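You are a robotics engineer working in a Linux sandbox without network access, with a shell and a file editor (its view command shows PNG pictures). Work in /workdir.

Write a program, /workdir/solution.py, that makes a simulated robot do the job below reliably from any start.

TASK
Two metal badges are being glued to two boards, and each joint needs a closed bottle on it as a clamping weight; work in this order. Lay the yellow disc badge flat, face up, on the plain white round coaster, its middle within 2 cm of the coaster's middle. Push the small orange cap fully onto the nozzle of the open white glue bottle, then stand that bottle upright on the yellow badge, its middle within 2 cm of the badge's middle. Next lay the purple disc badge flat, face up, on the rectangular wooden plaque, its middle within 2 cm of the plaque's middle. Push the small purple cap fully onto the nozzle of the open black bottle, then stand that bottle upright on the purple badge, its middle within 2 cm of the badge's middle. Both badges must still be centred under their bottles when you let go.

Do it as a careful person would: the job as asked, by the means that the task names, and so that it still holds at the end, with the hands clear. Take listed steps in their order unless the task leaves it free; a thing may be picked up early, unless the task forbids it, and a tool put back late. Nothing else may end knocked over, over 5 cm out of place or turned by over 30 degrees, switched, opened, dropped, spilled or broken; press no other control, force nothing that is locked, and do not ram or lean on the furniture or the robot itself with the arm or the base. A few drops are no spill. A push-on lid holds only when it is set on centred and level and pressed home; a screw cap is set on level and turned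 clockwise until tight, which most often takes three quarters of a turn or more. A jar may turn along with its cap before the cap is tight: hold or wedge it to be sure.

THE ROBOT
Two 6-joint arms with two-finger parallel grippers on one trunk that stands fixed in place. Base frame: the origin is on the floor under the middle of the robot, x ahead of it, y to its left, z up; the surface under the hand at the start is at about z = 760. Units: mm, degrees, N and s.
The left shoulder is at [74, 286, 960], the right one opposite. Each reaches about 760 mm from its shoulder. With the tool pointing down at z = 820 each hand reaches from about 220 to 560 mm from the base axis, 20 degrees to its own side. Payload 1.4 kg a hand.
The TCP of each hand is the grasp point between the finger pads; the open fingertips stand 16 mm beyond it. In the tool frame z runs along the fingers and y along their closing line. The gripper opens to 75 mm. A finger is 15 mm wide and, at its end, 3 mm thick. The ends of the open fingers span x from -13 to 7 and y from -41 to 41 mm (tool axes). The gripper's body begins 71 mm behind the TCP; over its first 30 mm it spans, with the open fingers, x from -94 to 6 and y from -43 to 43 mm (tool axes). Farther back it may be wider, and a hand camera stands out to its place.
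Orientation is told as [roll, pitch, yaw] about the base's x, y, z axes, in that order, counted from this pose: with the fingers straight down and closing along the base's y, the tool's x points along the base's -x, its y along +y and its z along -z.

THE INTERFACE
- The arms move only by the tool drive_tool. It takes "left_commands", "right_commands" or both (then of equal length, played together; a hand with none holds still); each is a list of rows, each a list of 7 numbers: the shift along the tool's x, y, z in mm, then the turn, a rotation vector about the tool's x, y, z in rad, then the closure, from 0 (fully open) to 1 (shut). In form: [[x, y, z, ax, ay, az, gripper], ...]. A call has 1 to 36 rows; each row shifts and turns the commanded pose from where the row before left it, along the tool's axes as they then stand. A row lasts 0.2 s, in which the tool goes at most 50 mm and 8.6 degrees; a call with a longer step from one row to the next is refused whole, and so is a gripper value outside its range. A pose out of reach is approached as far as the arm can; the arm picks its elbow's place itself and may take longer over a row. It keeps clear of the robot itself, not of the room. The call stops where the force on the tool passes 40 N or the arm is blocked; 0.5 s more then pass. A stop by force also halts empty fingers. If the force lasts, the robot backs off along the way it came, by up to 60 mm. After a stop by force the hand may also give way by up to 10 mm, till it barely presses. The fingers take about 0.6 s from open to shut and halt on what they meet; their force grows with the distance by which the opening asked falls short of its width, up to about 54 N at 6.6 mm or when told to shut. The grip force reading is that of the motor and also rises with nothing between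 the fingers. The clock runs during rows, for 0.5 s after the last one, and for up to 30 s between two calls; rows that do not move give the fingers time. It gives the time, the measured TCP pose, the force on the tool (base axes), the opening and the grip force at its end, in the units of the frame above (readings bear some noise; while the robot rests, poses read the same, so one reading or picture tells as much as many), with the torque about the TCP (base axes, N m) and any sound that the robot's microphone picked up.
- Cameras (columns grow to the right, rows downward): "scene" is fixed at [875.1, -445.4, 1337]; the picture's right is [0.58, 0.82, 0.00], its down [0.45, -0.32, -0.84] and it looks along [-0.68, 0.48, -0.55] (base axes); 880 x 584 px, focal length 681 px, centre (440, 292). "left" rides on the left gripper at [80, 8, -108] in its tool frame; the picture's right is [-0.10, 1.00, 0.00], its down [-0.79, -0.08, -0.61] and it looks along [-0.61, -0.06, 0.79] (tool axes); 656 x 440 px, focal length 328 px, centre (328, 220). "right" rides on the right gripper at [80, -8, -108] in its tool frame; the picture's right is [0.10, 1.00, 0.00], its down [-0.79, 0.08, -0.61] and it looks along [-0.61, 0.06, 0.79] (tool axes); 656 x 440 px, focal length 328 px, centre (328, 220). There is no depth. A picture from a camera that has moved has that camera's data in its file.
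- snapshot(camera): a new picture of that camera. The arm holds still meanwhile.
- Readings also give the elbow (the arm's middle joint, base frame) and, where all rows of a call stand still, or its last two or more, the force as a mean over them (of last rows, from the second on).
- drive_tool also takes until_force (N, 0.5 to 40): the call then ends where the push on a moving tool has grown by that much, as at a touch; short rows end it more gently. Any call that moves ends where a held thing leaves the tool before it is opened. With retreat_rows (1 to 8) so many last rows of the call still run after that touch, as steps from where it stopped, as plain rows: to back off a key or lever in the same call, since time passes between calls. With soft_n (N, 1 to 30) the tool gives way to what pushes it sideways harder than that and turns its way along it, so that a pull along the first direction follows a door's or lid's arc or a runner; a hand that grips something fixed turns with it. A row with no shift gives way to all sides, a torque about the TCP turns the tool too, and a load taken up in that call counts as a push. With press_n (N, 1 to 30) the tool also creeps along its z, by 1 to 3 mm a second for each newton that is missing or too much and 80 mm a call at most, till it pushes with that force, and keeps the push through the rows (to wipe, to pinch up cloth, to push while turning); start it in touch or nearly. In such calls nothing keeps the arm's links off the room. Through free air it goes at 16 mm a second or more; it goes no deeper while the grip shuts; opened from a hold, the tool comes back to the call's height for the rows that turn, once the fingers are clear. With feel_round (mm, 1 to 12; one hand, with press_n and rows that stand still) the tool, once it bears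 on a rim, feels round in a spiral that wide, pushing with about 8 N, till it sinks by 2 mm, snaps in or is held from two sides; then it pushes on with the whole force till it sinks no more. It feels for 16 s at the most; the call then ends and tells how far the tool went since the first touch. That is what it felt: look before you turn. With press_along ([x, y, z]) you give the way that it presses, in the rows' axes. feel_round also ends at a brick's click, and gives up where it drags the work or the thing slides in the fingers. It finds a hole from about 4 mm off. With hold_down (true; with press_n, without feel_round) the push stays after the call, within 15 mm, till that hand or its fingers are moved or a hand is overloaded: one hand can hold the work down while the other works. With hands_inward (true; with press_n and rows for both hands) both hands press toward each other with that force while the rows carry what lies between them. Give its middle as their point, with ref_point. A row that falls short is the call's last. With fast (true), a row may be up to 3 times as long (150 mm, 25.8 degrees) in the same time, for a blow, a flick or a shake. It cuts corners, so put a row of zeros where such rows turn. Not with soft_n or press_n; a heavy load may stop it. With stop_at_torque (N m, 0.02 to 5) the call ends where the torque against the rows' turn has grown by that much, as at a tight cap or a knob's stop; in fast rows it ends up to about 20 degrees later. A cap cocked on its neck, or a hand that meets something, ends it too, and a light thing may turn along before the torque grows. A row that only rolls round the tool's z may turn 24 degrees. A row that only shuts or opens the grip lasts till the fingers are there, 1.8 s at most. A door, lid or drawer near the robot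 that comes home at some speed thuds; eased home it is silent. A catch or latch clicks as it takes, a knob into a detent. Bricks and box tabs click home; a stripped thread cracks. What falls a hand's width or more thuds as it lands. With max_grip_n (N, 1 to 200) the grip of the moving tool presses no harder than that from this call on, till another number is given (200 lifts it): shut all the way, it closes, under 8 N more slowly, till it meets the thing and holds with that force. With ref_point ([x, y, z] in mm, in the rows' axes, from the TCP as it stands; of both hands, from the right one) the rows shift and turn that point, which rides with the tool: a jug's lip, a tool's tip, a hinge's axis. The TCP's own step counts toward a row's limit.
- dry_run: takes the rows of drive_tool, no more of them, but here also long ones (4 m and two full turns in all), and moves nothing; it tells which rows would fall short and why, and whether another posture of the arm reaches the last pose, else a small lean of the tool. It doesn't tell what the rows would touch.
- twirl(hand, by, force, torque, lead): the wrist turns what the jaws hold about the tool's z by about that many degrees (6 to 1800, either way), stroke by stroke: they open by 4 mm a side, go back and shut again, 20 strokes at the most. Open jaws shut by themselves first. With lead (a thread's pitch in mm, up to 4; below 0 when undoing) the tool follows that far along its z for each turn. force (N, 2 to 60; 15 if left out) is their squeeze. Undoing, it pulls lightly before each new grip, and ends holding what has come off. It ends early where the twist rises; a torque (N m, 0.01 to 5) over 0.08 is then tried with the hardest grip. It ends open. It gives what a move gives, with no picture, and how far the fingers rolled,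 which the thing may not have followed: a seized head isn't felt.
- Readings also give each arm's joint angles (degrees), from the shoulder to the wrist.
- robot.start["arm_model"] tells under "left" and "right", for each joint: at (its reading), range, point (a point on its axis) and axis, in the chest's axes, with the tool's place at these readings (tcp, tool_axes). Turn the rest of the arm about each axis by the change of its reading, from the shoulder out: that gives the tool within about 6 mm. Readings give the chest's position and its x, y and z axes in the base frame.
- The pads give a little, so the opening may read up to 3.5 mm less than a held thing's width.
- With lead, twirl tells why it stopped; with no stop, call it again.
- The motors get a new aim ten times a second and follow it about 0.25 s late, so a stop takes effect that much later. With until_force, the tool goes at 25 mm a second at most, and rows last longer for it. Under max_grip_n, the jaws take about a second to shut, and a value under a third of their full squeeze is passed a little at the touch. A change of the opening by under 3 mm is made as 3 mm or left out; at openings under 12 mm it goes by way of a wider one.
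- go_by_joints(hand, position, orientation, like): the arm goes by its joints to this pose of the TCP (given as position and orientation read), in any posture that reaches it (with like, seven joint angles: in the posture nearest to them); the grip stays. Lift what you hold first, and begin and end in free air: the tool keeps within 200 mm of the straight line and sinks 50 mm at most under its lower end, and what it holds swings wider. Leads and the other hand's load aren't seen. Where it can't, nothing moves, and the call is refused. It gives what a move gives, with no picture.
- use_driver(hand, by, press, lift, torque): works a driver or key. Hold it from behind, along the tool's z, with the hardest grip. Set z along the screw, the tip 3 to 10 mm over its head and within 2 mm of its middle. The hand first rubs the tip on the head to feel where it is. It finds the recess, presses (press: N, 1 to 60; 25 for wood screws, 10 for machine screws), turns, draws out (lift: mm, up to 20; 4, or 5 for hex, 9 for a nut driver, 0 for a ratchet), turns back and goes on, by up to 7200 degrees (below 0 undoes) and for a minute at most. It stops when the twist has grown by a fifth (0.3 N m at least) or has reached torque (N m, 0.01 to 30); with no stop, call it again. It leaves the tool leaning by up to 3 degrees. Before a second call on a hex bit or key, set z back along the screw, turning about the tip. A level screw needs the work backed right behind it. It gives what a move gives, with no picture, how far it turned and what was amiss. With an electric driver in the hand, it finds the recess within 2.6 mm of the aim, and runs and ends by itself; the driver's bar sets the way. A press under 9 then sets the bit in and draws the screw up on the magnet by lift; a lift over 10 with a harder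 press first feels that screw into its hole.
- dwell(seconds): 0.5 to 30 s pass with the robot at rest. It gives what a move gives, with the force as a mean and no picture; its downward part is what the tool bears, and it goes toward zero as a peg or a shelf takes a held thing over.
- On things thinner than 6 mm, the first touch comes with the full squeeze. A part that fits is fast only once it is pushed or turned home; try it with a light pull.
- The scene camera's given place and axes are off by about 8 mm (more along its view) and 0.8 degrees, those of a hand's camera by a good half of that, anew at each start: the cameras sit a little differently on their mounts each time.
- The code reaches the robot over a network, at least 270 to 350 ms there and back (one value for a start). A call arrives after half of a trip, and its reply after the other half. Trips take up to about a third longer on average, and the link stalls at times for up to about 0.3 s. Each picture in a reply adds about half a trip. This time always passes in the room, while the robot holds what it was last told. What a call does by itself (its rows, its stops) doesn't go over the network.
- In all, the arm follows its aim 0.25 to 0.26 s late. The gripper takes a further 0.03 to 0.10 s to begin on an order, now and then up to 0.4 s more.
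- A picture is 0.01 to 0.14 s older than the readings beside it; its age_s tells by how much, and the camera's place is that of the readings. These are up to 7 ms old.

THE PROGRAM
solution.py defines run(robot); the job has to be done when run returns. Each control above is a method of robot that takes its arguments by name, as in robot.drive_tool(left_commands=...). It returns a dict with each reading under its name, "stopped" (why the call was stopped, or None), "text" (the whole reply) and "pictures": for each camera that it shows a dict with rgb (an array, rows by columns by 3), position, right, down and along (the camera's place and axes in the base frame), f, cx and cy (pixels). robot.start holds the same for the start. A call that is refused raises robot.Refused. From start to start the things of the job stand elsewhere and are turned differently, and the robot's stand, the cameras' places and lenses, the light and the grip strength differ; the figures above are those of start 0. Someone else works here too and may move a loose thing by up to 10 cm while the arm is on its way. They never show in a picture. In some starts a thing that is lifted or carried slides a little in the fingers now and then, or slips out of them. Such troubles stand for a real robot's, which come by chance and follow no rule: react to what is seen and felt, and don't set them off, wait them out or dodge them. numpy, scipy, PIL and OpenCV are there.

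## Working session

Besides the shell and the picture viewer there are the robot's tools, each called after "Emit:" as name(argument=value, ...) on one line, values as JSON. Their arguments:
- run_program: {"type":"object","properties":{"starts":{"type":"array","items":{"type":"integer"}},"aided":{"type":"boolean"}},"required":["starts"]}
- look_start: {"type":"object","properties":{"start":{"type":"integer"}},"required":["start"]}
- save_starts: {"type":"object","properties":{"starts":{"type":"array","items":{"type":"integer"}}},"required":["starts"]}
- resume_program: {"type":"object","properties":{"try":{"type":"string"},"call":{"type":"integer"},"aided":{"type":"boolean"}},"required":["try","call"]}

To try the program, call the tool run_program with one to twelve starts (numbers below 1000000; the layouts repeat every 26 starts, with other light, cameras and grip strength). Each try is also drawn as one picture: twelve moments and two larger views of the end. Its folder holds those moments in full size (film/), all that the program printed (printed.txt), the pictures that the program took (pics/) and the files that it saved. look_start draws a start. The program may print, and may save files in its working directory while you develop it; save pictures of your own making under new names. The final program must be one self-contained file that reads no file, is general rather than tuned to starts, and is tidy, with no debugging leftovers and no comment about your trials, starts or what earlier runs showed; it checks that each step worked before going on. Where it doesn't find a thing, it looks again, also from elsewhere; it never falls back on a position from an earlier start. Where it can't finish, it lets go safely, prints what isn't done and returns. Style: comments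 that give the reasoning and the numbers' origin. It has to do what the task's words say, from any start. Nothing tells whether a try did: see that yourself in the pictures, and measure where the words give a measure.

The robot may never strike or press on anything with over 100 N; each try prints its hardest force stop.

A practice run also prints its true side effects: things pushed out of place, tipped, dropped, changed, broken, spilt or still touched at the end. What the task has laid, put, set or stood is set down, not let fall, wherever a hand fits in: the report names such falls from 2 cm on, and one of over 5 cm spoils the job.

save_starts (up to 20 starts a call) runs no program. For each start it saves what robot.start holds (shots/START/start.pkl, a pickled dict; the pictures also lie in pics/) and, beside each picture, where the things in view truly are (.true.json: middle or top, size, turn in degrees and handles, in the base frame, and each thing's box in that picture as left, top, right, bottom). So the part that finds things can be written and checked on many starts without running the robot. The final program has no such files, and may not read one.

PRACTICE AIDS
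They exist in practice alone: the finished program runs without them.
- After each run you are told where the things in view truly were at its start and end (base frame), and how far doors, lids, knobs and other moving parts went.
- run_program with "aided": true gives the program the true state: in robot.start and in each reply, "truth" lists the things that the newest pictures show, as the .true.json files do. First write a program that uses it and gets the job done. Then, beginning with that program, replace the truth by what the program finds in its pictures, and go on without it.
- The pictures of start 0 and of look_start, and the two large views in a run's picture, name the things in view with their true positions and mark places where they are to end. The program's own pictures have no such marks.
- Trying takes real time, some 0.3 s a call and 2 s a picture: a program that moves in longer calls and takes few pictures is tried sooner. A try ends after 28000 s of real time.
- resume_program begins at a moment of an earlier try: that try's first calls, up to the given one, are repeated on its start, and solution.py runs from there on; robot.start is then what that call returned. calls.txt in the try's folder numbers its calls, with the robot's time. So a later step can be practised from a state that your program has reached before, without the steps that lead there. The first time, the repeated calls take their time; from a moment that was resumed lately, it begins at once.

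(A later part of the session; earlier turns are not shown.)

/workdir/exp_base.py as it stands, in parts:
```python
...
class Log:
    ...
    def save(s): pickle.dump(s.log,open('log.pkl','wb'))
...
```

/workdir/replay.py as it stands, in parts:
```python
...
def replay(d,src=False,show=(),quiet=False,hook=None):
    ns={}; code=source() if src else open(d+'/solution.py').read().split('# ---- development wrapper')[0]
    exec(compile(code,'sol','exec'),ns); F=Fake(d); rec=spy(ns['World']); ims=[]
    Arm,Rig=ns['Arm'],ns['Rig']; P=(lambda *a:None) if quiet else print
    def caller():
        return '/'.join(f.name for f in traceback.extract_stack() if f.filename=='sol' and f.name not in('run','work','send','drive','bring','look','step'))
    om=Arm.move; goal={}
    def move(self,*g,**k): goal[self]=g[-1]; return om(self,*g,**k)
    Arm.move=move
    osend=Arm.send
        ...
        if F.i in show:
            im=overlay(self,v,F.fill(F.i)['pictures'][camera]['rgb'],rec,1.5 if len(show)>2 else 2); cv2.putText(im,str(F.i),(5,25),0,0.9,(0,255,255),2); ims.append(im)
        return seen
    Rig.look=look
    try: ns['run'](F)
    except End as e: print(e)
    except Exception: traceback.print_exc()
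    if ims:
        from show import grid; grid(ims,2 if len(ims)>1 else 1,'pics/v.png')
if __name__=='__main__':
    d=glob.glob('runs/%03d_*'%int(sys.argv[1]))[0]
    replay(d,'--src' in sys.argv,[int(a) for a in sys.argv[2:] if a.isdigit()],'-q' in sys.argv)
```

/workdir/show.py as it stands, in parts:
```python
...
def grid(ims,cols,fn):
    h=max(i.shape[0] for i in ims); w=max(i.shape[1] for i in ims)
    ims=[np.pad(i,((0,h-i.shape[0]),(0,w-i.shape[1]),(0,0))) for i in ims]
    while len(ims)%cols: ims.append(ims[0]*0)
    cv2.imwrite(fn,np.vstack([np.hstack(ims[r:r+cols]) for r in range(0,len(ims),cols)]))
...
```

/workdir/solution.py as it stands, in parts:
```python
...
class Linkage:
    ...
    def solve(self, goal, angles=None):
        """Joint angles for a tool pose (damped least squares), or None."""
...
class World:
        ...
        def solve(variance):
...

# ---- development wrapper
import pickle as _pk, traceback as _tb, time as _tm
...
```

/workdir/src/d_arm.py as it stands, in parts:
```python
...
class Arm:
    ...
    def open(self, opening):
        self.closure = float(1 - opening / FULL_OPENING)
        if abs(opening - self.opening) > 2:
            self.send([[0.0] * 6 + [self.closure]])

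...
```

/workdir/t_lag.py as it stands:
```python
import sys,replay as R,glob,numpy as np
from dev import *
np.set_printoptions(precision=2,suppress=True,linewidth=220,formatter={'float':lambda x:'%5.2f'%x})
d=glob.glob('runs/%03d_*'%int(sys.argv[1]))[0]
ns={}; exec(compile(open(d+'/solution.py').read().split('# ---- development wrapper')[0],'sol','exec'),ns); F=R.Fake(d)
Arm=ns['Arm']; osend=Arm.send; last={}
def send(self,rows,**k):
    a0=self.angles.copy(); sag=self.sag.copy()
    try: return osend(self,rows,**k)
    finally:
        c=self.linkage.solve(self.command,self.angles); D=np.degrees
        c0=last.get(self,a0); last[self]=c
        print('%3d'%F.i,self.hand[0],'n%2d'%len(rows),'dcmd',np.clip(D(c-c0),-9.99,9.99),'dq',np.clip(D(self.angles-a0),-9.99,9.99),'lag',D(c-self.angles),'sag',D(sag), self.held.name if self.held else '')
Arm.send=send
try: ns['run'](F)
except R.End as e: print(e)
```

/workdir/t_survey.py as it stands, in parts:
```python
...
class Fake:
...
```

```bash
cd /workdir && python3 - <<'E'
s=open('replay.py').read()
s=s.replace("d=glob.glob('runs/%03d_*'%int(sys.argv[1]))[0]","a=sys.argv[1].split(':'); d=glob.glob('runs/%03d_start%s'%(int(a[0]),a[1] if len(a)>1 else '*'))[0]")
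open('replay.py','w').write(s)
E
python3 replay.py 10:1 2>&1 | cut -c1-230 | sed -n '1,88p'
```

```text
  0 LOOK scene  err [-0.5 -0.4 -1.9  0.1 -0.2 -0.1] wbe[ 2.  -3.5](0.81) bbe[ 2.9 -1.4] ocp[ 2.3 -2.8] pcp[ 2.1 -3.1] ybe[ 1.6 -3.2] pbe[ 2.5 -2.7] cr[ 2.1 -2.8] pe[ 2.1 -2.7] 
  0 LOOK left  err [ 0.1 -0.4  0.5  0.3 -1.3  2.7] pcp[ 0.8 -3.1] ybe[ 0.7 -2.9] cr[ 0.9 -2.8] 
  0 LOOK right  err [ 0.6 -2.2 -1.8 -1.7 -1.5  0.7] ocp[-0.3 -1.9] ybe[-0.1 -2.1] pbe[-0.5 -1.9] pe[-0.5 -2.4] 
Bringing the yellow badge to the coaster.
  1 r t3 n10 take/park/go_to_outlook/travel/move tcp [ 287.6 -405.8 1018.5] miss [ 1.1 -0.2 -1.5] [0.2 0.4 0.1] F [-0.5  1.4 -0.6] w 74.9
  2 l t5 n1 take/open tcp [ 254.3  474.1 1014.7] went [ 0.  0. -0.] F [-0.  -0.1  0. ] w 69.8
  3 l t8 n12 take/travel/move tcp [449.6 173.5 822.2] miss [-0.6 -0.1  0.6] [-0.1 -0.   0. ] F [-6.9  1.5  0.4] w 69.8
  4 LOOK left take/see err [ 0.6 -1.8  1.8 -0.7 -0.8  2.8] ocp[ 1.8 -1.9] pcp[ 1.7 -2.2] ybe[ 2.  -2.3] pbe[ 1.5 -1.2](0.81) cr[ 2.  -2.3] 
  5 l t10 n5 take/move tcp [460.4 168.9 781.7] miss [-0.5  0.5  1. ] [0.1 0.  0.1] F [-4.5  1.4  1.6] w 69.8
  6 LOOK left take/see err [ 0.4 -3.9  1.8 -0.3 -0.8  2.9] MOVED ['purple badge'] ocp[ 2.8 -1.1] pcp[ 2.4 -2.1] ybe[ 2.3 -2.7] pbe[2.6 6.6](0.79) cr[ 2.7 -2. ] 
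  7 l t12 n3 take/lower/move tcp [462.6 168.4 777.3] miss [1.4 0.5 2.6] [ 0.1 -0.3 -0.1] F [-1.1  0.7  2.8] w 69.8
  8 l t14 n2 take/relax tcp [462.7 168.2 777.7] went [ 0.1 -0.2  0.4] F [-3.3  1.2  0.5] w 69.8
  9 l t17 n3 take/shut tcp [462.9 168.2 777.7] went [0.2 0.  0. ] F [-2.1  0.4  0.4] w 37.1
 10 l t19 n5 take/move tcp [461.9 168.5 797.2] miss [-1.   0.3 -2.5] [ 0.1  0.2 -0. ] F [ 0.7 -0.1 -3.1] w 37.1
 11 LOOK left take err [ 0.2 -3.7  1.6 -0.3 -0.8  3. ] ocp[ 2.7 -0.9] pcp[ 2.4 -2.2] pbe[2.9 2.3](0.66) cr[ 2.8 -2.1]  HELD err [ 2.4 -3.   0.6] tilt true 1 est 1.0 fit [-0.6 -0.1 -0.4] sup 1.00 seen 0.70 sc 0.59 0.59 [0. 0. 0.]
 12 LOOK scene  err [ 0.6 -0.4 -1.9  0.1 -0.3 -0.1] wbe[ 2.7 -2.6] bbe[2.8 0.3] 
 13 l t22 n6 set_down/travel/move tcp [552.2 127.5 805.3] miss [-0.2 -0.6  2.1] [-0.  -0.3 -0.2] F [-11.9   4.2   0.9] w 37.1
 14 LOOK left set_down/see err [ 2.3 -1.7  1.1 -0.4 -0.7  3.1] cr[ 3.  -2.4] pe[ 2.9 -0.6]  HELD err [ 2.9 -2.3  0.3] tilt true 0 est 0.3 fit [-0.7 -0.  -0.1] sup 1.00 seen 0.71 sc 0.61 0.61 [0. 0. 0.]
 15 l t24 n4 set_down/move tcp [552.3 128.2 790.6] miss [-0.2  0.2  1.2] [-0.  -0.2  0. ] F [ 0.8 -0.1  0.4] w 37.1
 16 LOOK left set_down err [ 2.4 -2.1  1.2 -0.3 -0.8  2.9] cr[ 2.9 -3. ] pe[ 2.1 -1.1]  HELD err [ 3.  -2.5  0.2] tilt true 0 est 0.2 fit [-0.7 -0.1 -0. ] sup 1.00 seen 0.71 sc 0.61 0.61 [0. 0. 0.]
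 17 l t26 n1 set_down/settle/move tcp [554.6 125.9 788.7] miss [ 2.2 -1.4  1.2] [-0.2 -0.4  0.1] F [ 5.2 -2.  -0.3] w 37.1
 18 l t27 n2 set_down/settle/move tcp [549.7 129.2 784.1] miss [-2.7  1.9 -3.4] [ 0.2  0.7 -0.1] F [ 7.3 -2.8 -1. ] w 37.1
 19 l t29 n3 set_down/settle/move tcp [554.9 126.4 789.5] miss [ 2.6 -0.8  2. ] [-0.1 -0.5 -0. ] F [-5.2  1.6  0. ] w 37.1
 20 l t30 n2 set_down/settle/move tcp [552.3 128.2 785.2] miss [-0.1  1.  -2.3] [0. 0. 0.] F [ 6.  -1.9 -0.3] w 37.1
 21 l t32 n4 set_down/lower/move tcp [551.9 127.7 781.5] miss [-0.5  0.4  2. ] [-0.  -0.1 -0.1] F [0.3 0.  2.2] w 37.1
 22 l t33 n2 set_down/relax tcp [552.3 128.9 782.2] went [0.4 1.2 0.7] F [-5.6  2.4 -0.4] w 37.1
 23 l t34 n1 set_down/open tcp [552.5 128.6 782.5] went [ 0.2 -0.3  0.3] F [-5.9  1.9  0. ] w 69.8
 24 l t36 n5 set_down/move tcp [540.4 132.7 823.4] miss [-2.6  0.8 -4.1] [ 0.3  0.8 -0. ] F [ 0.2 -0.1 -1.4] w 69.8
 25 LOOK left set_down err [ 1.7 -3.2  0.2 -0.3 -0.9  2.8] pcp[ 3.1 -2. ] ybe[ 3.2 -1.9] cr[ 2.5 -1.8] pe[ 2.5 -0.5] 
Bringing the orange cap to the white bottle.
 26 l t39 n1 take/open tcp [540.9 131.5 826.6] went [ 1.  -0.2  4.3] F [-0.1  0.  -1.2] w 44.9
 27 l t41 n7 take/travel/move tcp [442.6  -3.1 832.6] miss [-0.7 -0.7 -1.1] [-0. -0. -0.] F [-0.8 -0.3 -0.3] w 44.9
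 28 LOOK left take/see err [ 2.4 -1.6 -2.2 -0.5 -0.6  2.7] ocp[ 2.7 -0.3] pcp[ 2.7 -1.3] pbe[3.  1.3] cr[ 2.1 -0.7] pe[ 1.6 -0. ] 
 29 l t44 n4 take/move tcp [452.9 -10.7 788.4] miss [ 2.3 -2.2  4.7] [-0.6 -0.7  0.1] F [-7.8  6.6  1.2] w 44.9
 30 LOOK left take/see err [ 2.4 -1.4 -0.9 -0.6 -0.3  2.7] ocp[ 2.7 -0.8] pcp[ 2.7 -1.6] pbe[2.7 1.5] pe[1.2 0.2] 
 31 l t45 n2 take/settle/move tcp [449.8  -8.8 783.4] miss [-0.7  0.3 -0.3] [-0.1 -0.2 -0.2] F [0.6 0.3 1.3] w 44.9
 32 l t46 n2 take/relax tcp [449.8  -7.7 784.6] went [-0.   1.1  1.2] F [-4.2  3.1  0.3] w 44.9
 33 l t49 n3 take/shut tcp [450.3  -8.1 785.7] went [ 0.5 -0.4  1.1] F [-3.   2.5  0. ] w 15.2
 34 l t50 n4 take/move tcp [450.4  -7.6 805.8] miss [ 0.1  0.5 -1.9] [0.3 0.4 0.1] F [ 1.2 -1.2 -2. ] w 15.2
 35 LOOK left take err [ 2.4 -1.3 -2.4 -0.6 -0.3  2.6] pcp[ 2.6 -1.4] pbe[2.9 1. ] pe[0.9 0.4]  HELD err [ 3.9 -1.  -1.1] tilt true 1 est 0.1 fit [-0.9 -0.6  0.3] sup 1.00 seen 0.39 sc 0.61 0.61 [0. 0. 0.]
 36 LOOK scene  err [ 1.1 -0.7 -1.3  0.2 -0.2 -0.2] wbe[ 2.4 -1.6] bbe[2.2 2.8](0.62) pcp[ 2.4 -0.6] ybe[ 2.4 -0. ] cr[1.7 0.2] pe[1.5 0.5] 
 37 l t56 n21 push_on/travel/move tcp [546.3 250.7 954. ] miss [-1.8  1.9  2.2] [ 0.  -0.   0.4] F [-13.9   0.6  -5.1] w 15.2
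 38 LOOK left push_on/see err [ 1.7 -1.6  1.7 -0.8 -1.   2.5] wbe[ 2.2 -0.2] ybe[2.6 0.2] cr[1.8 0.2]  HELD err [ 1.3 -0.2 -0. ] tilt true 1 est 0.2 fit [-0.8 -0.4  0.2] sup 1.00 seen 0.39 sc 0.72 0.72 [0. 0. 0.]
 39 l t58 n3 push_on/move tcp [547.5 249.8 938.2] miss [-0.5 -0.3  0.5] [-0.1  0.1  0.2] F [ 4.  -0.9  1.8] w 15.2
 40 LOOK left push_on/see err [ 1.5 -2.   1.1 -0.9 -1.1  2.4] wbe[ 2.3 -0.4] ybe[ 2.5 -0.1] cr[ 1.8 -0. ]  HELD err [ 1.2 -0.3  0.3] tilt true 1 est 0.1 fit [-0.7 -0.5  0.1] sup 0.94 seen 0.42 sc 0.73 0.73 [0. 0. 0.]
 41 l t60 n2 push_on/settle/move tcp [550.1 249.9 936.5] miss [1.8 0.  0.9] [ 0.1 -0.7  0. ] F [ 0.6 -0.5  0.1] w 15.2
 42 l t62 n2 push_on/settle/move tcp [547.8 249.3 936.4] miss [-0.5 -0.5  0.7] [-0.3  0.2 -0. ] F [-6.3  1.2 -2.3] w 15.2
 43 l t63 n2 push_on/move tcp [546.9 249.8 924.9] miss [-1.4 -0.1 -1.8] [ 0.1  0.6 -0. ] F [ 5.5 -0.2  1.8] w 15.2
 44 l t64 n2 push_on/move tcp [546.9 250.5 917. ] miss [-1.4  0.6 -3.6] [-0.   0.5 -0. ] F [-0.8 -0.3  0.1] w 15.2
 45 l t65 n2 push_on/move tcp [547.3 249.8 911. ] miss [-1.  -0.  -2.6] [0.1 0.4 0. ] F [ 6.6 -2.3  0.7] w 15.2
 46 l t66 n2 push_on/move tcp [547.5 250.1 909.1] miss [-0.8  0.2  1.5] [0.  0.2 0. ] F [ 8.7 -1.4  3.5] w 15.2
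 47 LOOK left push_on err [ 1.7 -1.6  0.9 -0.9 -1.1  2.4] wbe[ 2.4 -0.5] ybe[ 2.5 -0.1] cr[ 1.7 -0.1]  HELD err [ 1.6 -0.1 -0.1] tilt true 1 est 0.6 fit [-0.7 -0.1  0.2] sup 1.00 seen 0.41 sc 0.71 0.71 [0. 0. 0.]
 48 l t70 n10 push_on/press tcp [547.1 249.6 907.6] went [-0.4 -0.6 -1.7] F [-3.5  0.8  6.1] w 15.2
 49 l t72 n6 push_on/press tcp [546.6 250.2 905.8] went [-0.5  0.6 -1.8] F [ 2.  -0.4 12.9] w 15.2 heard: snap
 50 l t74 n5 push_on/press tcp [546.4 250.1 905.3] went [-0.2 -0.1 -0.5] F [-4.1  0.1 12.8] w 15.2
 51 l t78 n15 push_on/press tcp [548.  250.5 908.2] went [1.6 0.3 2.8] F [ 2.8 -0.6  1. ] w 15.2
 52 l t78 n1 push_on/relax tcp [548.  250.5 908.2] went [0. 0. 0.] F [3.1 0.3 0.3] w 15.2
 53 l t80 n1 push_on/open tcp [547.5 250.5 907.2] went [-0.5  0.  -1. ] F [ 1.6 -0.3  0.1] w 45.2
 54 l t81 n4 push_on/move tcp [536.7 252.  955.2] miss [-0.9  0.4 -1.9] [0.  0.6 0. ] F [-7.9  0.  -4.2] w 45.2
 55 LOOK left push_on/see err [ 2.8 -3.3  0.5 -0.9 -1.1  1.5] MOVED ['plaque'] wbe[ 2.8 -2.3] ybe[ 1.4 -1.7] cr[ 0.7 -1.7] pe[-2.7 12.3] 
Bringing the white bottle to the yellow badge.
 56 l t83 n1 take/open tcp [537.7 249.5 955.6] went [0.1 0.  0.1] F [ 3.6 -0.6  0.6] w 74.9
 57 l t85 n6 take/travel/move tcp [480.2 255.3 870.5] miss [ 0.1 -0.1 -1.2] [0.  0.6 0. ] F [-0.5  0.9 -0.6] w 74.9
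 58 LOOK left take/see err [ 1.3 -2.3  2.7 -1.4 -0.9  1.9] wbe[ 2.4 -2.4] ybe[ 1.6 -1.8] cr[ 1.1 -1.9] 
 59 l t88 n5 take/move tcp [546.3 247.9 848.9] miss [ 1.9 -0.5  2.2] [-0.1 -0.3 -0. ] F [-6.5  0.7  0.2] w 74.9
 60 LOOK left take/see err [ 1.4 -1.6  2.8 -1.5 -0.8  1.8] wbe[ 2.5 -2.4] ybe[ 1.6 -1.9] cr[ 1.1 -2. ] 
 61 l t90 n2 take/settle/move tcp [544.8 248.1 845.9] miss [ 0.4 -0.4 -0.8] [-0.1 -0.1 -0.1] F [4.5 1.4 0.9] w 74.9
 62 l t91 n2 take/relax tcp [545.6 249.7 846.2] went [0.8 1.6 0.3] F [ 3.1 -0.5  0. ] w 74.9
 63 l t94 n3 take/shut tcp [545.5 249.2 846. ] went [-0.1 -0.5 -0.2] F [-0.7  0.2  0.3] w 47.6
 64 l t96 n6 take/move tcp [544.5 250.7 864.9] miss [-1.   1.4 -3.1] [-0.   0.4  0.1] F [ 3.3 -0.1 -2.7] w 47.6
 65 LOOK left take err [ 0.8 -3.3  2.2 -1.3 -0.6  1.7] ybe[ 1.6 -1.9] cr[ 1.  -1.9]  HELD err [ 1.2 -1.5  0.5] tilt true 1 est 0.3 fit [-0.7 -0.9  0.2] sup 0.91 seen 0.66 sc 0.39 0.39 [0. 0. 0.]
 66 LOOK scene  err [ 3.5 -1.6 -1.8  0.2 -0.2 -0.5]  
 67 l t100 n10 set_down/travel/move tcp [543.5 132.3 878.2] miss [-1.   1.1  0.3] [-0.1  0.1 -0.2] F [-4.6  1.2 -2.6] w 47.6
 68 LOOK left set_down/see err [ 0.4 -1.5  1.5 -0.9 -0.6  1.7] pe[-1.5 -0.4]  HELD err [ 1.8 -1.6 -0.2] tilt true 1 est 0.5 fit [-0.7 -1.   0.1] sup 0.86 seen 0.67 sc 0.30 0.30 [0. 0. 0.]
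 69 LOOK left set_down/see err [ 0.4 -1.4  1.7 -0.9 -0.6  1.7] pe[-1.5 -0.4]  HELD err [ 1.8 -1.5 -0. ] tilt true 1 est 0.5 fit [-0.7 -0.9  0.1] sup 0.85 seen 0.67 sc 0.31 0.31 [0. 0. 0.]
Setback: the yellow badge is not where it was.
 70 LOOK left recover err [ 0.3 -1.4  1.8 -0.9 -0.6  1.7] pe[-1.5 -0.6]  HELD err [ 1.8 -1.6  0.1] tilt true 1 est 0.5 fit [-0.7 -1.   0.1] sup 0.85 seen 0.66 sc 0.30 0.30 [0. 0. 0.] UNKNOWN ['yellow badge']
 71 LOOK scene  err [ 3.2 -1.6 -1.5  0.2 -0.2 -0.5] pbe[ 0.4 -0.2] cr[ 0.7 -2. ]  UNKNOWN ['yellow badge']
 72 l t105 n7 put_aside/<genexpr>/set_down/travel/move tcp [457.  176.9 865.7] miss [-0.5  0.9 -2.1] [ 0.3  0.5 -0. ] F [ 5.  -2.  -1.5] w 47.6
 73 LOOK left put_aside/<genexpr>/set_down err [-0.2 -3.3  2.4 -1.1 -0.4  2. ] bbe[-0.9  0.7] pcp[ 1.5 -1.7] pe[ 0.4 -1.9]  HELD err [ 1.9 -1.1 -0. ] tilt true 2 est 0.9 fit [-0.7 -0.9  0.2] sup 0.87 seen 0.67 sc 0.27 0.27 [0. 0. 
 74 l t107 n5 put_aside/<genexpr>/set_down/move tcp [457.3 176.2 854.5] miss [-0.1  0.2  0.6] [ 0.1 -0.  -0.2] F [-2.6  0.6  0.3] w 47.6
 75 LOOK left put_aside/<genexpr>/set_down err [ 0.2 -3.2  2.8 -1.2 -0.4  2. ] bbe[-1.   0.6] pcp[ 1.6 -1.9] pe[ 0.3 -1.9]  HELD err [ 1.7 -1.2  0.7] tilt true 1 est 0.2 fit [-0.7 -0.9  0.1] sup 0.86 seen 0.67 sc 0.27 0.27 [0. 0. 
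 76 l t109 n1 put_aside/<genexpr>/set_down/settle/move tcp [457.2 175.5 851.9] miss [-0.2 -0.5  0. ] [-0.   0.3 -0.2] F [ 0.1  0.6 -0.5] w 47.6
 77 l t110 n2 put_aside/<genexpr>/set_down/lower/move tcp [460.5 174.7 845.9] miss [ 3.1 -1.4  2. ] [-0.1 -0.7  0.2] F [ 5.1 -1.1 -0.6] w 47.6
 78 l t111 n1 put_aside/<genexpr>/set_down/relax tcp [460.6 174.5 846. ] went [ 0.1 -0.2  0.1] F [ 0.5 -0.3 -1.1] w 47.6
 79 l t112 n1 put_aside/<genexpr>/set_down/open tcp [460.8 174.4 846.6] went [ 0.2 -0.1  0.6] F [-2.9  0.7 -0.4] w 74.9
 80 l t114 n6 put_aside/<genexpr>/set_down/move tcp [401.1 192.9 874. ] miss [ 2.4 -0.6  2.4] [-0.2 -0.7 -0. ] F [ 4.7 -0.6 -0.1] w 74.9
 81 LOOK left put_aside/<genexpr>/set_down err [ 1.1 -2.5  2.7 -1.4 -0.4  2. ] wbe[ 1.  -1.5] bbe[-1.4 -0.1] pcp[ 1.5 -2.3] pbe[-0.1 -0.9](0.79) pe[ 0.  -2.8]  UNKNOWN ['yellow badge']
```

```bash
cd /workdir && python3 replay.py 10:38 2>&1 | cut -c1-230 | sed -n '1,70p'
```

```text
  0 LOOK scene  err [ 1.1 -0.9  9.1  0.5  0.6  0.1] bbe[14.7  6.2] ocp[12.6  4. ] pcp[11.6  3.9] ybe[10.3  4. ] pbe[13.8  4.5] cr[10.8  4.7](0.78) pe[12.7  4.5]  UNKNOWN ['white bottle']
  0 LOOK left  err [ 2.3 -0.5  1.4  1.   1.5 -2.9] pcp[9.6 4.2] ybe[8.2 4.1] cr[8.7 5.3]  UNKNOWN ['white bottle']
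  0 LOOK right  err [ 5.5 -0.2  0.2 -1.   0.3 -1.3] ocp[4.1 3.9] ybe[2.7 4. ] pbe[4.8 4. ] pe[4.1 4.3]  UNKNOWN ['white bottle']
  1 r t3 n8 look_round/park/go_to_outlook/travel/move tcp [ 285.7 -406.3 1019.4] miss [-0.7 -0.7 -0.6] [0.  0.2 0.1] F [-3.   1.4 -3.1] w 75.0
  2 LOOK scene look_round err [-2.6 -1.8  9.3  0.6  0.8 -0.1] wbe[1.6 4.2](0.84) bbe[6.2 6.3] ocp[4.3 4.1] pcp[3.5 3.9] ybe[2.5 4. ] pbe[5.1 4.4] cr[3.  4.6](0.77) pe[4.3 4.6] 
Bringing the yellow badge to the coaster.
  3 l t5 n1 take/open tcp [ 284.6  431.4 1013.6] went [ 0.1 -0.  -0. ] F [ 0.2  0.2 -0.1] w 69.9
  4 l t9 n13 take/travel/move tcp [448.5  81.9 823.9] miss [-2.4  1.4  2.1] [-0.  -0.  -0.1] F [-4.5  2.8  0.7] w 69.9
  5 LOOK left take/see err [ 1.4  9.2 -2.6  3.8 -0.2 -2.2] ocp[-0.3  5.6] pcp[-0.9  5.3] ybe[-1.5  5.1] pbe[0.5 5.7] cr[-1.2  5.8] 
  6 l t11 n4 take/settle/move tcp [444.7  82.2 818.6] miss [-2.2  0.6 -3.2] [ 0.3  0.4 -0.2] F [ 4.9 -1.2 -1. ] w 69.9
  7 l t13 n4 take/move tcp [456.4  77.1 783.2] miss [0.7 0.4 2.3] [-0.1 -0.2  0.2] F [-3.3  2.1  0.8] w 69.9
  8 LOOK left take/see err [ 1.5  8.3 -3.2  3.9 -0.4 -2.3] ocp[-0.1  5.8] pcp[-0.8  5.3] ybe[-1.4  4.9] pbe[0.6 6. ](0.66) cr[-1.2  5.8] 
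  9 l t15 n2 take/settle/move tcp [457.8  75.3 782.2] miss [ 2.1 -1.1  1.4] [-0.4 -0.4  0.1] F [-0.5  0.   1.7] w 69.9
 10 l t16 n1 take/settle/move tcp [455.4  76.2 781.2] miss [-0.3 -0.2  0.4] [ 0.3 -0.1 -0.3] F [-3.1  2.8  2. ] w 69.9
 11 l t18 n2 take/lower/move tcp [455.3  77.7 777. ] miss [-0.4  1.3  2.2] [ 0.1  0.3 -0. ] F [ 1.2 -1.2  3. ] w 69.9
 12 l t19 n2 take/relax tcp [455.3  77.6 777.7] went [ 0.  -0.1  0.7] F [-1.   0.  -0.4] w 69.9
 13 l t22 n3 take/shut tcp [455.4  77.6 777.7] went [ 0.1 -0.  -0. ] F [-0.2 -0.2  0.1] w 36.9
 14 l t24 n4 take/move tcp [456.   77.6 797.4] miss [ 0.6 -0.  -2.3] [ 0.2  0.5 -0.1] F [ 1.  -0.9 -1.6] w 36.9
 15 LOOK left take err [ 0.7  7.5 -3.7  3.9 -0.2 -2.4] MOVED ['plaque'] ocp[0.  5.7] pcp[-0.7  5.2] pbe[0.9 6.3] pe[-15.6   4.9](0.62)  HELD err [-1.1  4.6 -0.2] tilt true 1 est 0.3 fit [-0.7 -1.   0.4] sup 0.88 seen 0.68 sc 0.55 
 16 LOOK scene  err [-5.5 -1.3 10.6  0.7  0.8 -0.2] bbe[1.7 7.9] pbe[0.9 6.4] cr[-1.  6.] pe[-0.  6.] 
 17 l t28 n7 set_down/travel/move tcp [544.8  36.4 805. ] miss [ 0.3 -0.8  1.1] [-0.3 -0.6  0.1] F [-8.6  4.1  0.1] w 36.9
 18 LOOK left set_down/see err [-1.4  7.6 -3.7  4.1  0.1 -2.2] cr[-1.3  5.1] pe[-0.1  6.8]  HELD err [-1.1  5.2  0.3] tilt true 1 est 0.5 fit [-0.6 -0.4  0.5] sup 0.91 seen 0.69 sc 0.55 0.55 [0. 0. 0.]
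 19 l t30 n2 set_down/move tcp [544.1  36.4 792.4] miss [0.  0.1 2.4] [0.  0.3 0.3] F [ 2.5 -1.2  1.4] w 36.9
 20 LOOK left set_down err [-1.6  7.3 -4.3  4.2  0.2 -2.2] cr[-1.1  5.1] pe[0.3 7.2]  HELD err [-1.3  5.4  0.8] tilt true 1 est 0.3 fit [-0.5 -0.7 -0.2] sup 0.87 seen 0.68 sc 0.55 0.55 [0. 0. 0.]
 21 l t32 n3 set_down/settle/move tcp [544.2  35.2 788. ] miss [-0.6 -0.9  0.6] [-0.2 -0.2 -0.1] F [-7.   3.3  0.3] w 36.9
 22 l t33 n2 set_down/lower/move tcp [544.9  35.6 781.2] miss [ 0.2 -0.5  1.8] [-0.1 -0.   0. ] F [-7.2  3.3  1.4] w 36.9
 23 l t34 n2 set_down/lower/move tcp [546.   34.2 781.2] miss [ 1.3 -1.9  3.8] [-0.2 -0.4 -0. ] F [-0.5  0.1  1. ] w 36.9
 24 l t36 n3 set_down/relax tcp [546.1  33.9 781.7] went [ 0.1 -0.3  0.5] F [ 0.1 -0.5  0. ] w 36.9
 25 l t37 n1 set_down/open tcp [546.4  34.  781.7] went [0.3 0.1 0.1] F [-1.5  0.5  0.3] w 69.9
 26 l t39 n5 set_down/move tcp [536.7  37.9 823.8] miss [-0.1  1.1 -3. ] [ 0.4  0.4 -0.2] F [10.9 -5.7 -0.1] w 69.9
 27 LOOK left set_down err [-1.3  8.3 -4.7  4.2  0.1 -2.1] MOVED ['coaster'] pcp[-1.8  3.4] ybe[-2.8  3.9] cr[-2.4  4.4] pe[-1.5  5.5] 
Bringing the orange cap to the white bottle.
 28 l t43 n1 take/open tcp [536.2  39.4 822.3] went [-0.9  0.6 -0.6] F [ 5.5 -2.8 -0.8] w 44.9
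 29 l t45 n7 take/travel/move tcp [443.8 -98.1 843.5] miss [ 4.8 -2.8  9.6] [-1.2 -0.9  0.1] F [0.2 0.6 1.9] w 44.9
 30 LOOK left take/see err [ 3.5  9.6 -6.3  4.2 -1.2 -2. ] ocp[-1.8  5.3] pbe[-1.   6.1] pe[-2.4  6.7] 
 31 l t47 n2 take/settle/move tcp [438.8 -93.7 832.7] miss [ 0.5  0.7 -1.1] [ 0.4  0.1 -0.1] F [ 3.1 -4.   0.9] w 44.9
 32 l t49 n5 take/move tcp [ 447.4 -105.6  785. ] miss [ 2.1 -4.   1.2] [-0.7 -0.6 -0.1] F [-4.3  6.   0.4] w 44.9
 33 LOOK left take/see err [ 3.9 10.2 -7.4  3.6 -1.  -2.4] ocp[-1.4  6.2] pcp[-2.7  5.3] pe[-2.9  5.6] 
 34 l t51 n2 take/settle/move tcp [442.2 -96.4 779.5] miss [-3.4  4.4 -4.3] [0.8 0.9 0.2] F [ 4.9 -5.3 -1.6] w 44.9
 35 l t52 n3 take/settle/move tcp [ 448.5 -103.2  788.7] miss [ 2.8 -2.4  4.9] [-0.5 -0.6 -0.1] F [-4.6  6.3  0.1] w 44.9
 36 l t54 n4 take/settle/move tcp [442.9 -98.8 776.9] miss [-2.7  2.  -6.9] [ 0.4  0.5 -0. ] F [-4.   4.1  0.7] w 44.9
 37 l t56 n4 take/settle/move tcp [ 446.9 -100.7  786.7] miss [1.3 0.  2.9] [-0.  -0.1  0.1] F [-3.1  2.2 -1.6] w 44.9
 38 l t57 n2 take/relax tcp [ 447.5 -100.9  786.8] went [ 0.6 -0.2  0.1] F [-8.7  8.8  0.2] w 44.9
 39 l t60 n3 take/shut tcp [ 448.1 -101.6  788. ] went [ 0.6 -0.7  1.2] F [-0.9  1.   0.3] w 15.1
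 40 l t61 n4 take/move tcp [ 448.7 -102.1  807.8] miss [ 0.6 -0.5 -2.3] [0.2 0.1 0. ] F [ 1.3 -1.2 -1.3] w 15.1
 41 LOOK left take err [ 2.6  9.  -8.9  3.8 -1.1 -2.6] pcp[-2.4  4.5] pbe[-1.1  6.2] pe[-3.1  6.5]  HELD err [-0.4  4.9 -1.2] tilt true 0 est 0.3 fit [-0.9 -0.5  0.5] sup 1.00 seen 0.51 sc 0.74 0.74 [0. 0. 0.]
 42 LOOK scene  err [-7.1 -1.6  8.4  0.6  0.8 -0.2] wbe[-3.9  5.5] bbe[-0.   8.6] pcp[-2.3  5.1] ybe[-3.2  6. ] cr[-2.9  6.5] pe[-1.9  6.4] 
Setback: the left hand cannot reach where it should go.
 43 LOOK left recover err [ 3.2  9.3 -9.   3.8 -1.2 -2.5] pcp[-2.1  4.8] pbe[-0.2  6.8] pe[-2.4  7.1]  HELD err [ 0.3  5.2 -1.2] tilt true 0 est 0.4 fit [-0.9 -0.5  0.5] sup 1.00 seen 0.51 sc 0.74 0.74 [0. 0. 0.]
 44 LOOK scene  err [-7.  -1.5  7.4  0.6  0.9 -0.1] wbe[-3.7  5.7] bbe[0.1 9.1] pcp[-2.2  5.2] ybe[-3.3  6.3] cr[-3.   6.7] pe[-1.9  6.6] 
Bringing the orange cap to the white bottle.
 45 LOOK scene  err [-6.9 -1.6  7.1  0.6  0.9 -0.2] wbe[-3.8  5.7] bbe[-0.2  8.8] pcp[-2.4  5.3] ybe[-3.4  6.2] cr[-3.   6.5] pe[-2.   6.3] 
Setback: the left hand cannot reach where it should go.
 46 LOOK left recover err [ 3.4  9.3 -9.1  3.8 -1.2 -2.5] pcp[-2.2  4.8] pbe[-0.1  6.9] pe[-2.3  7.1]  HELD err [-0.5  5.1 -2.1] tilt true 0 est 0.5 fit [-0.9 -0.5  0.5] sup 1.00 seen 0.51 sc 0.74 0.74 [0. 0. 0.]
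 47 LOOK scene  err [-7.  -1.4  6.5  0.5  0.9 -0.1] wbe[-3.7  5.9] bbe[0.  9.1] pcp[-2.3  5.1] ybe[-3.4  6.4] cr[-3.   6.7] pe[-2.   6.6] 
Bringing the orange cap to the white bottle.
 48 LOOK scene  err [-7.2 -1.2  6.5  0.5  0.9 -0.1] wbe[-3.7  6. ] bbe[0.1 9.1] pcp[-2.2  5.4] ybe[-3.3  6.5] cr[-3.   6.8] pe[-1.8  6.5] 
Setback: the left hand cannot reach where it should go.
 49 LOOK left recover err [ 3.5  9.4 -9.1  3.8 -1.3 -2.5] pcp[-2.   4.9] pbe[0.1 7. ] pe[-2.1  7.1]  HELD err [-0.2  5.1 -1.9] tilt true 0 est 0.5 fit [-0.9 -0.5  0.6] sup 1.00 seen 0.51 sc 0.74 0.74 [0. 0. 0.]
 50 LOOK scene  err [-7.3 -1.1  6.2  0.5  0.9 -0.1] wbe[-3.7  6.1] bbe[0.2 9.3] pcp[-2.1  5.3] ybe[-3.3  6.6] cr[-3.   6.9] pe[-1.8  6.8] 
Bringing the orange cap to the white bottle.
 51 LOOK scene  err [-7.4 -0.9  6.1  0.5  0.9 -0.1] wbe[-3.7  6.2] bbe[0.4 9.3] pcp[-2.1  5.6] ybe[-3.3  6.7] cr[-2.9  7. ] pe[-1.7  6.7] 
Setback: the left hand cannot reach where it should go.
 52 LOOK left recover err [ 3.7  9.4 -9.1  3.8 -1.3 -2.4] pcp[-2.   5.1] pbe[0.3 7.2] pe[-2.   7.4]  HELD err [-0.   5.3 -1.8] tilt true 0 est 0.5 fit [-0.9 -0.5  0.5] sup 1.00 seen 0.51 sc 0.74 0.74 [0. 0. 0.]
 53 LOOK scene  err [-7.4 -0.9  5.8  0.5  0.9 -0.1] wbe[-3.6  6.3] bbe[0.4 9.4] pcp[-2.1  5.4] ybe[-3.3  6.8] cr[-2.9  7.1] pe[-1.7  6.9] 
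Bringing the orange cap to the white bottle.
 54 LOOK scene  err [-7.4 -0.8  5.9  0.5  0.9 -0.1] wbe[-3.6  6.3] bbe[0.4 9.4] pcp[-2.1  5.7] ybe[-3.3  6.7] cr[-2.9  7. ] pe[-1.6  6.7] 
Setback: the left hand cannot reach where it should go.
 55 LOOK left recover err [ 3.8  9.5 -9.1  3.8 -1.3 -2.4] pcp[-1.8  5.2] pbe[0.5 7.4] pe[-1.8  7.5]  HELD err [ 0.2  5.4 -1.6] tilt true 0 est 0.7 fit [-0.9 -0.6  0.5] sup 1.00 seen 0.52 sc 0.74 0.74 [0. 0. 0.]
 56 LOOK scene  err [-7.7 -0.4  5.7  0.5  0.9 -0. ] wbe[-3.6  6.5] bbe[0.8 9.7] pcp[-1.9  5.5] ybe[-3.2  7. ] cr[-2.8  7.3] pe[-1.4  7.1] 
```

```bash
cd /workdir && sed -i "s#d=glob.glob('runs/%03d_\*'%int(sys.argv\[1\]))\[0\]#a=sys.argv[1].split(':'); d=glob.glob('runs/%03d_start%s'%(int(a[0]),a[1] if len(a)>1 else '*'))[0]#" t_lag.py && sed -i "s/'sag',D(sag), self.held/'sag',D(sag),'elb %d'%D(self.angles[2]), self.held/" t_lag.py && python3 t_lag.py 10:38 | grep -v '^[A-Z]' | sed -n '1,32p' | cut -c1-200;  python3 t_lag.py 10:1 | grep -v '^[A-Z]' | sed -n '9,22p' | cut -c1-200
```

```text
  1 r n 8 dcmd [-9.99 -9.99  9.99 -9.99 -0.68 -9.99] dq [-9.99 -9.99  9.99 -9.99 -0.42 -9.99] lag [-0.03  0.40 -0.51 -0.38 -0.26  0.02] sag [ 0.00  0.00  0.00  0.00  0.00  0.00] elb 104 
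  3 l n 1 dcmd [ 0.00  0.00 -0.00  0.00  0.00 -0.00] dq [-0.02 -0.06  0.05 -0.08 -0.04 -0.02] lag [ 0.02  0.06 -0.05  0.08  0.04  0.02] sag [ 0.00  0.00  0.00  0.00  0.00  0.00] elb 90 
  4 l n13 dcmd [ 9.99  9.99  4.19 -9.99 -1.66  9.99] dq [ 9.99  9.99  5.34 -9.99 -1.88  9.99] lag [ 0.22  1.31 -1.20 -0.34  0.26  0.22] sag [ 0.00  0.00  0.00  0.00  0.00  0.00] elb 96 
  6 l n 4 dcmd [ 1.12 -1.87  2.44 -1.30 -1.40  1.49] dq [ 1.24 -0.24  1.69 -1.72 -0.89  1.28] lag [ 0.13 -0.48 -0.14 -0.15 -0.30  0.42] sag [ 0.00  0.27 -0.25 -0.02 -0.01  0.01] elb 97 
  7 l n 4 dcmd [-0.28  7.42 -1.53 -5.91  0.43 -0.12] dq [-0.15  5.88 -0.79 -5.70  0.18  0.31] lag [-0.00  1.06 -0.88 -0.35 -0.04 -0.01] sag [-0.03  0.20 -0.38  0.03 -0.01  0.06] elb 96 
  9 l n 2 dcmd [-0.19 -0.13  1.14 -0.19 -0.52 -0.29] dq [-0.12 -0.01  0.37 -0.84 -0.35  0.01] lag [-0.09  0.80  0.15  0.12 -0.18 -0.28] sag [-0.03  0.32 -0.40 -0.00 -0.01  0.05] elb 96 
 10 l n 1 dcmd [ 0.25  0.10 -0.20  0.71  0.61 -0.06] dq [ 0.19  0.08 -0.03  0.60  0.30 -0.36] lag [-0.03  0.82 -0.02  0.23  0.13  0.01] sag [-0.02  0.34 -0.37  0.14  0.02  0.01] elb 96 
 11 l n 2 dcmd [-0.36  0.81  0.53 -1.64 -0.60  0.59] dq [-0.27  0.54  0.11 -0.37 -0.26  0.13] lag [-0.12  1.10  0.40 -1.04 -0.21  0.47] sag [-0.04  0.35 -0.35  0.07 -0.04  0.10] elb 96 
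 12 l n 2 dcmd [ 0.08 -0.75 -0.75  1.11  0.17 -0.38] dq [ 0.04 -0.07 -0.06  0.15  0.08 -0.05] lag [-0.09  0.42 -0.29 -0.07 -0.12  0.15] sag [-0.04  0.35 -0.35  0.07 -0.04  0.10] elb 96 
 13 l n 3 dcmd [-0.00 -0.00  0.00 -0.00 -0.00  0.00] dq [ 0.00 -0.05  0.12 -0.17  0.05  0.09] lag [-0.09  0.47 -0.41  0.10 -0.16  0.06] sag [-0.04  0.35 -0.35  0.07 -0.04  0.10] elb 97 
 14 l n 4 dcmd [ 0.07 -3.18 -1.77  4.15  0.23  0.03] dq [-0.06 -1.84 -2.06  4.40 -0.09 -0.13] lag [ 0.04 -0.87 -0.11 -0.16  0.16  0.23] sag [-0.04  0.35 -0.35  0.07 -0.04  0.10] elb 94 yellow badge
 17 l n 7 dcmd [-0.56  9.99 -9.99  9.99  4.86  9.99] dq [-0.32  9.99 -9.99  9.99  4.78  9.99] lag [-0.17  1.52 -2.20  1.54  0.21  0.23] sag [-0.04  0.11 -0.10 -0.17 -0.03  0.10] elb 48 yellow badge
 19 l n 2 dcmd [-0.24 -1.37  4.60 -4.47 -0.95 -0.74] dq [-0.16  0.02  2.95 -3.06 -0.44 -0.04] lag [-0.23 -0.23  0.17 -0.31 -0.30 -0.45] sag [-0.05  0.48 -1.25  0.98 -0.04  0.05] elb 51 yellow badge
 21 l n 3 dcmd [-0.11  1.65 -0.36 -0.37 -0.40 -0.18] dq [-0.00 -0.08  1.18 -1.41 -0.47 -0.28] lag [-0.30  1.35 -0.99  0.49 -0.24 -0.29] sag [-0.04  0.41 -0.78  0.25 -0.04 -0.03] elb 51 yellow badge
 22 l n 2 dcmd [ 0.01  0.74 -0.13 -1.01  0.58  0.30] dq [-0.06  0.95 -0.33 -0.40  0.06  0.06] lag [-0.23  1.15 -0.80 -0.11  0.28 -0.05] sag [-0.06  0.56 -1.02  0.50 -0.01 -0.03] elb 51 yellow badge
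 23 l n 2 dcmd [ 0.11  0.15  0.73 -0.31 -0.16 -0.14] dq [ 0.08  0.01  0.08 -0.49  0.04  0.03] lag [-0.20  1.29 -0.14  0.07  0.08 -0.21] sag [-0.06  0.56 -1.02  0.50 -0.01 -0.03] elb 51 yellow badge
 24 l n 3 dcmd [ 0.13 -0.74 -0.86  0.42 -0.09  0.18] dq [ 0.02  0.05 -0.21  0.16 -0.03 -0.08] lag [-0.08  0.50 -0.80  0.33  0.02  0.04] sag [-0.06  0.56 -1.02  0.50 -0.01 -0.03] elb 51 yellow badge
 25 l n 1 dcmd [ 0.00 -0.00  0.01 -0.00 -0.00  0.00] dq [-0.04 -0.10  0.20 -0.22 -0.05  0.04] lag [-0.04  0.60 -0.99  0.55  0.07  0.00] sag [-0.06  0.56 -1.02  0.50 -0.01 -0.03] elb 51 
 26 l n 5 dcmd [ 0.36 -6.47  0.90  5.16  0.18  0.32] dq [ 0.22 -5.24  0.37  5.45  0.23 -0.02] lag [ 0.11 -0.63 -0.46  0.26  0.02  0.34] sag [-0.06  0.56 -1.02  0.50 -0.01 -0.03] elb 52 
 28 l n 1 dcmd [-0.00 -0.00  0.00 -0.00 -0.00 -0.00] dq [-0.04 -0.22  0.55 -0.24 -0.07  0.04] lag [ 0.18 -0.62 -0.67  0.30  0.15  0.29] sag [-0.05  0.33 -0.97  0.25 -0.02  0.01] elb 52 
 29 l n 7 dcmd [ 9.99  0.90 -1.98  0.43 -4.56 -9.99] dq [ 9.99 -1.12 -2.05  0.07 -4.29 -9.99] lag [ 0.39  1.40 -0.60  0.65 -0.12 -0.24] sag [-0.05  0.33 -0.97  0.25 -0.02  0.01] elb 50 
 31 l n 2 dcmd [ 0.31 -1.83  2.87 -1.35  0.41  0.84] dq [ 0.48 -0.11  1.98 -0.35  0.21  0.24] lag [ 0.28 -0.49  0.60 -0.57  0.13  0.46] sag [ 0.03  0.52 -0.59  0.29  0.05  0.01] elb 51 
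 32 l n 5 dcmd [-0.21  7.21 -1.37 -5.93 -0.19 -0.12] dq [ 0.15  6.02 -0.36 -6.88 -0.03  0.20] lag [-0.08  0.71 -0.40  0.38 -0.04  0.14] sag [ 0.04  0.35 -0.34 -0.03  0.01  0.08] elb 51 
 34 l n 2 dcmd [ 0.38 -1.16  0.87  1.43  0.91  0.47] dq [ 0.12 -0.24  1.03  1.46  0.51  0.46] lag [ 0.35 -0.33 -0.32  0.16  0.37  0.23] sag [ 0.03  0.30 -0.20  0.41  0.01  0.08] elb 52 
 35 l n 3 dcmd [-0.03  0.26 -1.22 -0.78 -0.06 -0.57] dq [ 0.07 -0.17 -1.40 -0.41  0.13 -0.27] lag [ 0.25  0.10 -0.14 -0.21  0.19 -0.08] sag [ 0.07  0.27 -0.42  0.17  0.04  0.04] elb 50 
 36 l n 4 dcmd [-0.15  0.84  1.23  0.10 -0.33  0.56] dq [ 0.04  0.35  1.79 -0.75 -0.13  0.16] lag [ 0.06  0.59 -0.70  0.64 -0.01  0.32] sag [ 0.07  0.29 -0.13  0.13  0.03  0.09] elb 52 
 37 l n 4 dcmd [-0.11 -1.11 -1.61  0.81  0.31 -0.36] dq [-0.13 -0.19 -1.74  1.24  0.13 -0.04] lag [ 0.08 -0.32 -0.57  0.21  0.17  0.00] sag [ 0.07  0.21 -0.74  0.48  0.04  0.08] elb 50 
 38 l n 2 dcmd [-0.00  0.54  0.04  0.01 -0.14  0.08] dq [-0.06  0.18 -0.37  0.18 -0.08  0.04] lag [ 0.14  0.04 -0.15  0.04  0.11  0.04] sag [ 0.08  0.22 -0.53  0.22  0.03  0.08] elb 50 
 39 l n 3 dcmd [-0.00  0.00 -0.00  0.00  0.00 -0.00] dq [ 0.01 -0.03 -0.17  0.00  0.02  0.00] lag [ 0.13  0.07  0.02  0.03  0.10  0.04] sag [ 0.08  0.22 -0.53  0.22  0.03  0.08] elb 50 
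 40 l n 4 dcmd [-0.09 -1.53 -3.81  4.42 -0.08 -0.00] dq [-0.01 -0.44 -3.67  4.32  0.09  0.00] lag [ 0.05 -1.01 -0.12  0.14 -0.07  0.03] sag [ 0.08  0.22 -0.53  0.22  0.03  0.08] elb 46 orange cap
124 l n 3 dcmd [-0.40  2.07 -2.68  2.49 -0.70  0.29] dq [-0.17  0.58 -2.27  2.40 -0.54  0.23] lag [-0.14  0.63  0.13 -0.14 -0.23  0.14] sag [ 0.08 -0.02 -0.11  0.09  0.03  0.08] elb 43 orange cap
126 l n 5 dcmd [-0.13  0.40  3.93 -3.97 -0.02 -0.61] dq [-0.14  0.37  4.34 -4.18 -0.11 -0.02] lag [-0.12  0.56  0.05 -0.14 -0.20 -0.44] sag [ 0.08  0.03  0.13 -0.13  0.04  0.04] elb 47 orange cap
 13 l n 6 dcmd [ 1.22  9.99 -9.99  9.99  2.78  9.99] dq [ 1.23  9.99 -9.99  9.99  2.62  9.99] lag [ 0.10  1.03 -1.03  0.48  0.22  0.33] sag [ 0.00  0.05 -0.15  0.01 -0.04 -0.01] elb 51 yellow badge
 15 l n 4 dcmd [ 0.03  0.69  2.63 -3.08 -0.78 -0.16] dq [ 0.03  0.31  2.45 -2.93 -0.24  0.06] lag [ 0.06  1.17 -0.40  0.14 -0.37  0.10] sag [-0.02  0.21 -0.29  0.07 -0.04  0.02] elb 53 yellow badge
 17 l n 1 dcmd [-0.07  0.32 -1.05  0.01 -0.05  0.34] dq [ 0.03  0.63 -0.72 -0.20 -0.17  0.34] lag [-0.07  0.75 -0.48  0.12 -0.30  0.10] sag [-0.02  0.36 -0.50  0.19 -0.06  0.02] elb 52 yellow badge
 18 l n 2 dcmd [-0.06 -1.10  1.12  0.49  0.42 -0.58] dq [-0.15  0.09  0.79  0.33 -0.02 -0.35] lag [ 0.01 -0.44 -0.14  0.28  0.15 -0.13] sag [-0.02  0.31 -0.33  0.22 -0.05 -0.04] elb 52 yellow badge
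 19 l n 3 dcmd [ 0.30 -0.08 -1.06 -0.64  0.09  0.58] dq [ 0.13 -0.09 -0.97 -0.15  0.17  0.15] lag [ 0.18 -0.43 -0.23 -0.20  0.07  0.31] sag [-0.01  0.24 -0.44  0.15 -0.03  0.02] elb 51 yellow badge
 20 l n 2 dcmd [-0.26 -0.04  1.19  0.10 -0.39 -0.17] dq [-0.11 -0.05  1.06 -0.50 -0.08 -0.02] lag [ 0.04 -0.42 -0.10  0.40 -0.24  0.16] sag [-0.01  0.19 -0.20  0.13 -0.06  0.03] elb 52 yellow badge
 21 l n 4 dcmd [ 0.24  1.62  0.59 -1.33  0.24  0.07] dq [ 0.06  0.06  0.75 -0.91 -0.01 -0.03] lag [ 0.21  1.14 -0.26 -0.02  0.02  0.26] sag [-0.01  0.17 -0.34  0.23 -0.06  0.03] elb 53 yellow badge
 22 l n 2 dcmd [-0.22 -0.97 -0.08  0.25 -0.07 -0.23] dq [-0.14  0.08 -0.33  0.35 -0.00 -0.04] lag [ 0.13  0.08 -0.01 -0.12 -0.05  0.07] sag [-0.01  0.17 -0.34  0.23 -0.06  0.03] elb 53 yellow badge
 23 l n 1 dcmd [-0.00 -0.00  0.00 -0.00  0.00  0.00] dq [ 0.02 -0.07  0.07 -0.10  0.00  0.02] lag [ 0.11  0.15 -0.07 -0.02 -0.05  0.05] sag [-0.01  0.17 -0.34  0.23 -0.06  0.03] elb 53 
 24 l n 5 dcmd [-0.10 -6.44  0.65  5.46  0.10  0.01] dq [ 0.01 -5.40  0.88  5.41  0.05  0.00] lag [-0.01 -0.89 -0.31  0.03 -0.01  0.05] sag [-0.01  0.17 -0.34  0.23 -0.06  0.03] elb 54 
 26 l n 1 dcmd [-0.00 -0.01  0.02 -0.01  0.00 -0.00] dq [ 0.02 -0.63  0.23 -0.16  0.09  0.07] lag [-0.02 -0.38 -0.33  0.03 -0.08  0.03] sag [-0.01 -0.02 -0.33  0.02 -0.06  0.03] elb 54 
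 27 l n 7 dcmd [ 9.99 -9.21  9.99 -8.84  0.76  0.12] dq [ 9.99 -9.07  9.99 -8.72  0.62  0.13] lag [ 0.10 -0.52 -0.11 -0.09  0.05  0.02] sag [-0.01 -0.02 -0.33  0.02 -0.06  0.03] elb 69 
 29 l n 4 dcmd [-0.01  6.94 -0.66 -6.19 -0.34  0.45] dq [ 0.07  5.44  0.04 -6.48 -0.17  0.45] lag [-0.05  1.04 -0.87  0.20 -0.16  0.04] sag [-0.05 -0.04 -0.36  0.08 -0.06  0.02] elb 70 
 31 l n 2 dcmd [ 0.33  0.09  1.33 -0.38  0.58 -0.32] dq [ 0.19  0.11  1.18 -0.84  0.23 -0.21] lag [ 0.12  1.01 -0.62  0.53  0.16 -0.04] sag [-0.05  0.15 -0.37  0.22 -0.06 -0.00] elb 71 
```

```bash
cd /workdir && cat > t_lag2.py <<'E'
import sys,replay as R,glob,numpy as np,io,contextlib
from dev import *
rows=[]
for spec in sys.argv[1:]:
    a=spec.split(':'); d=glob.glob('runs/%03d_start%s'%(int(a[0]),a[1]))[0]
    ns={}; exec(compile(open(d+'/solution.py').read().split('# ---- development wrapper')[0],'sol','exec'),ns); F=R.Fake(d)
    Arm=ns['Arm']; osend=Arm.send
    def send(self,rs,osend=osend,**k):
        a0=self.angles.copy(); p0=self.read.p
        try: return osend(self,rs,**k)
        finally:
            c=self.linkage.solve(self.command,self.angles); D=np.degrees
            if c is not None and not(self.held and self.held.kind=='bottle'):
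                rows.append((int(a[1]),np.hypot(*(self.read.p-self.linkage.points[0])[:2]),self.read.p[2]-p0[2],np.hypot(*(self.read.p-p0)[:2]),*D(self.angles-a0),*D(c-self.angles)))
    Arm.send=send
    with contextlib.redirect_stdout(io.StringIO()):
        try: ns['run'](F)
        except R.End as e: pass
A=np.array(rows); np.save('lags.npy',A)
import matplotlib; matplotlib.use('Agg'); import matplotlib.pyplot as plt
fig,ax=plt.subplots(1,4,figsize=(16,4))
for j in range(4):
    m=(np.abs(A[:,4+j])>1.0)&(A[:,3]<80)&(np.abs(A[:,2])>12) if j else np.abs(A[:,4])>1
    ax[j].scatter(A[m,1],A[m,10+j],c=np.sign(A[m,4+j]),cmap='bwr',s=12); ax[j].grid(); ax[j].set_ylim(-1.6,1.6)
plt.tight_layout(); plt.savefig('pics/v.png',dpi=80)
E
python3 t_lag2.py 8:4 10:1 10:38 2>&1 | tail -3
```

```text
    import matplotlib; matplotlib.use('Agg'); import matplotlib.pyplot as plt
    ^^^^^^^^^^^^^^^^^
ModuleNotFoundError: No module named 'matplotlib'
```

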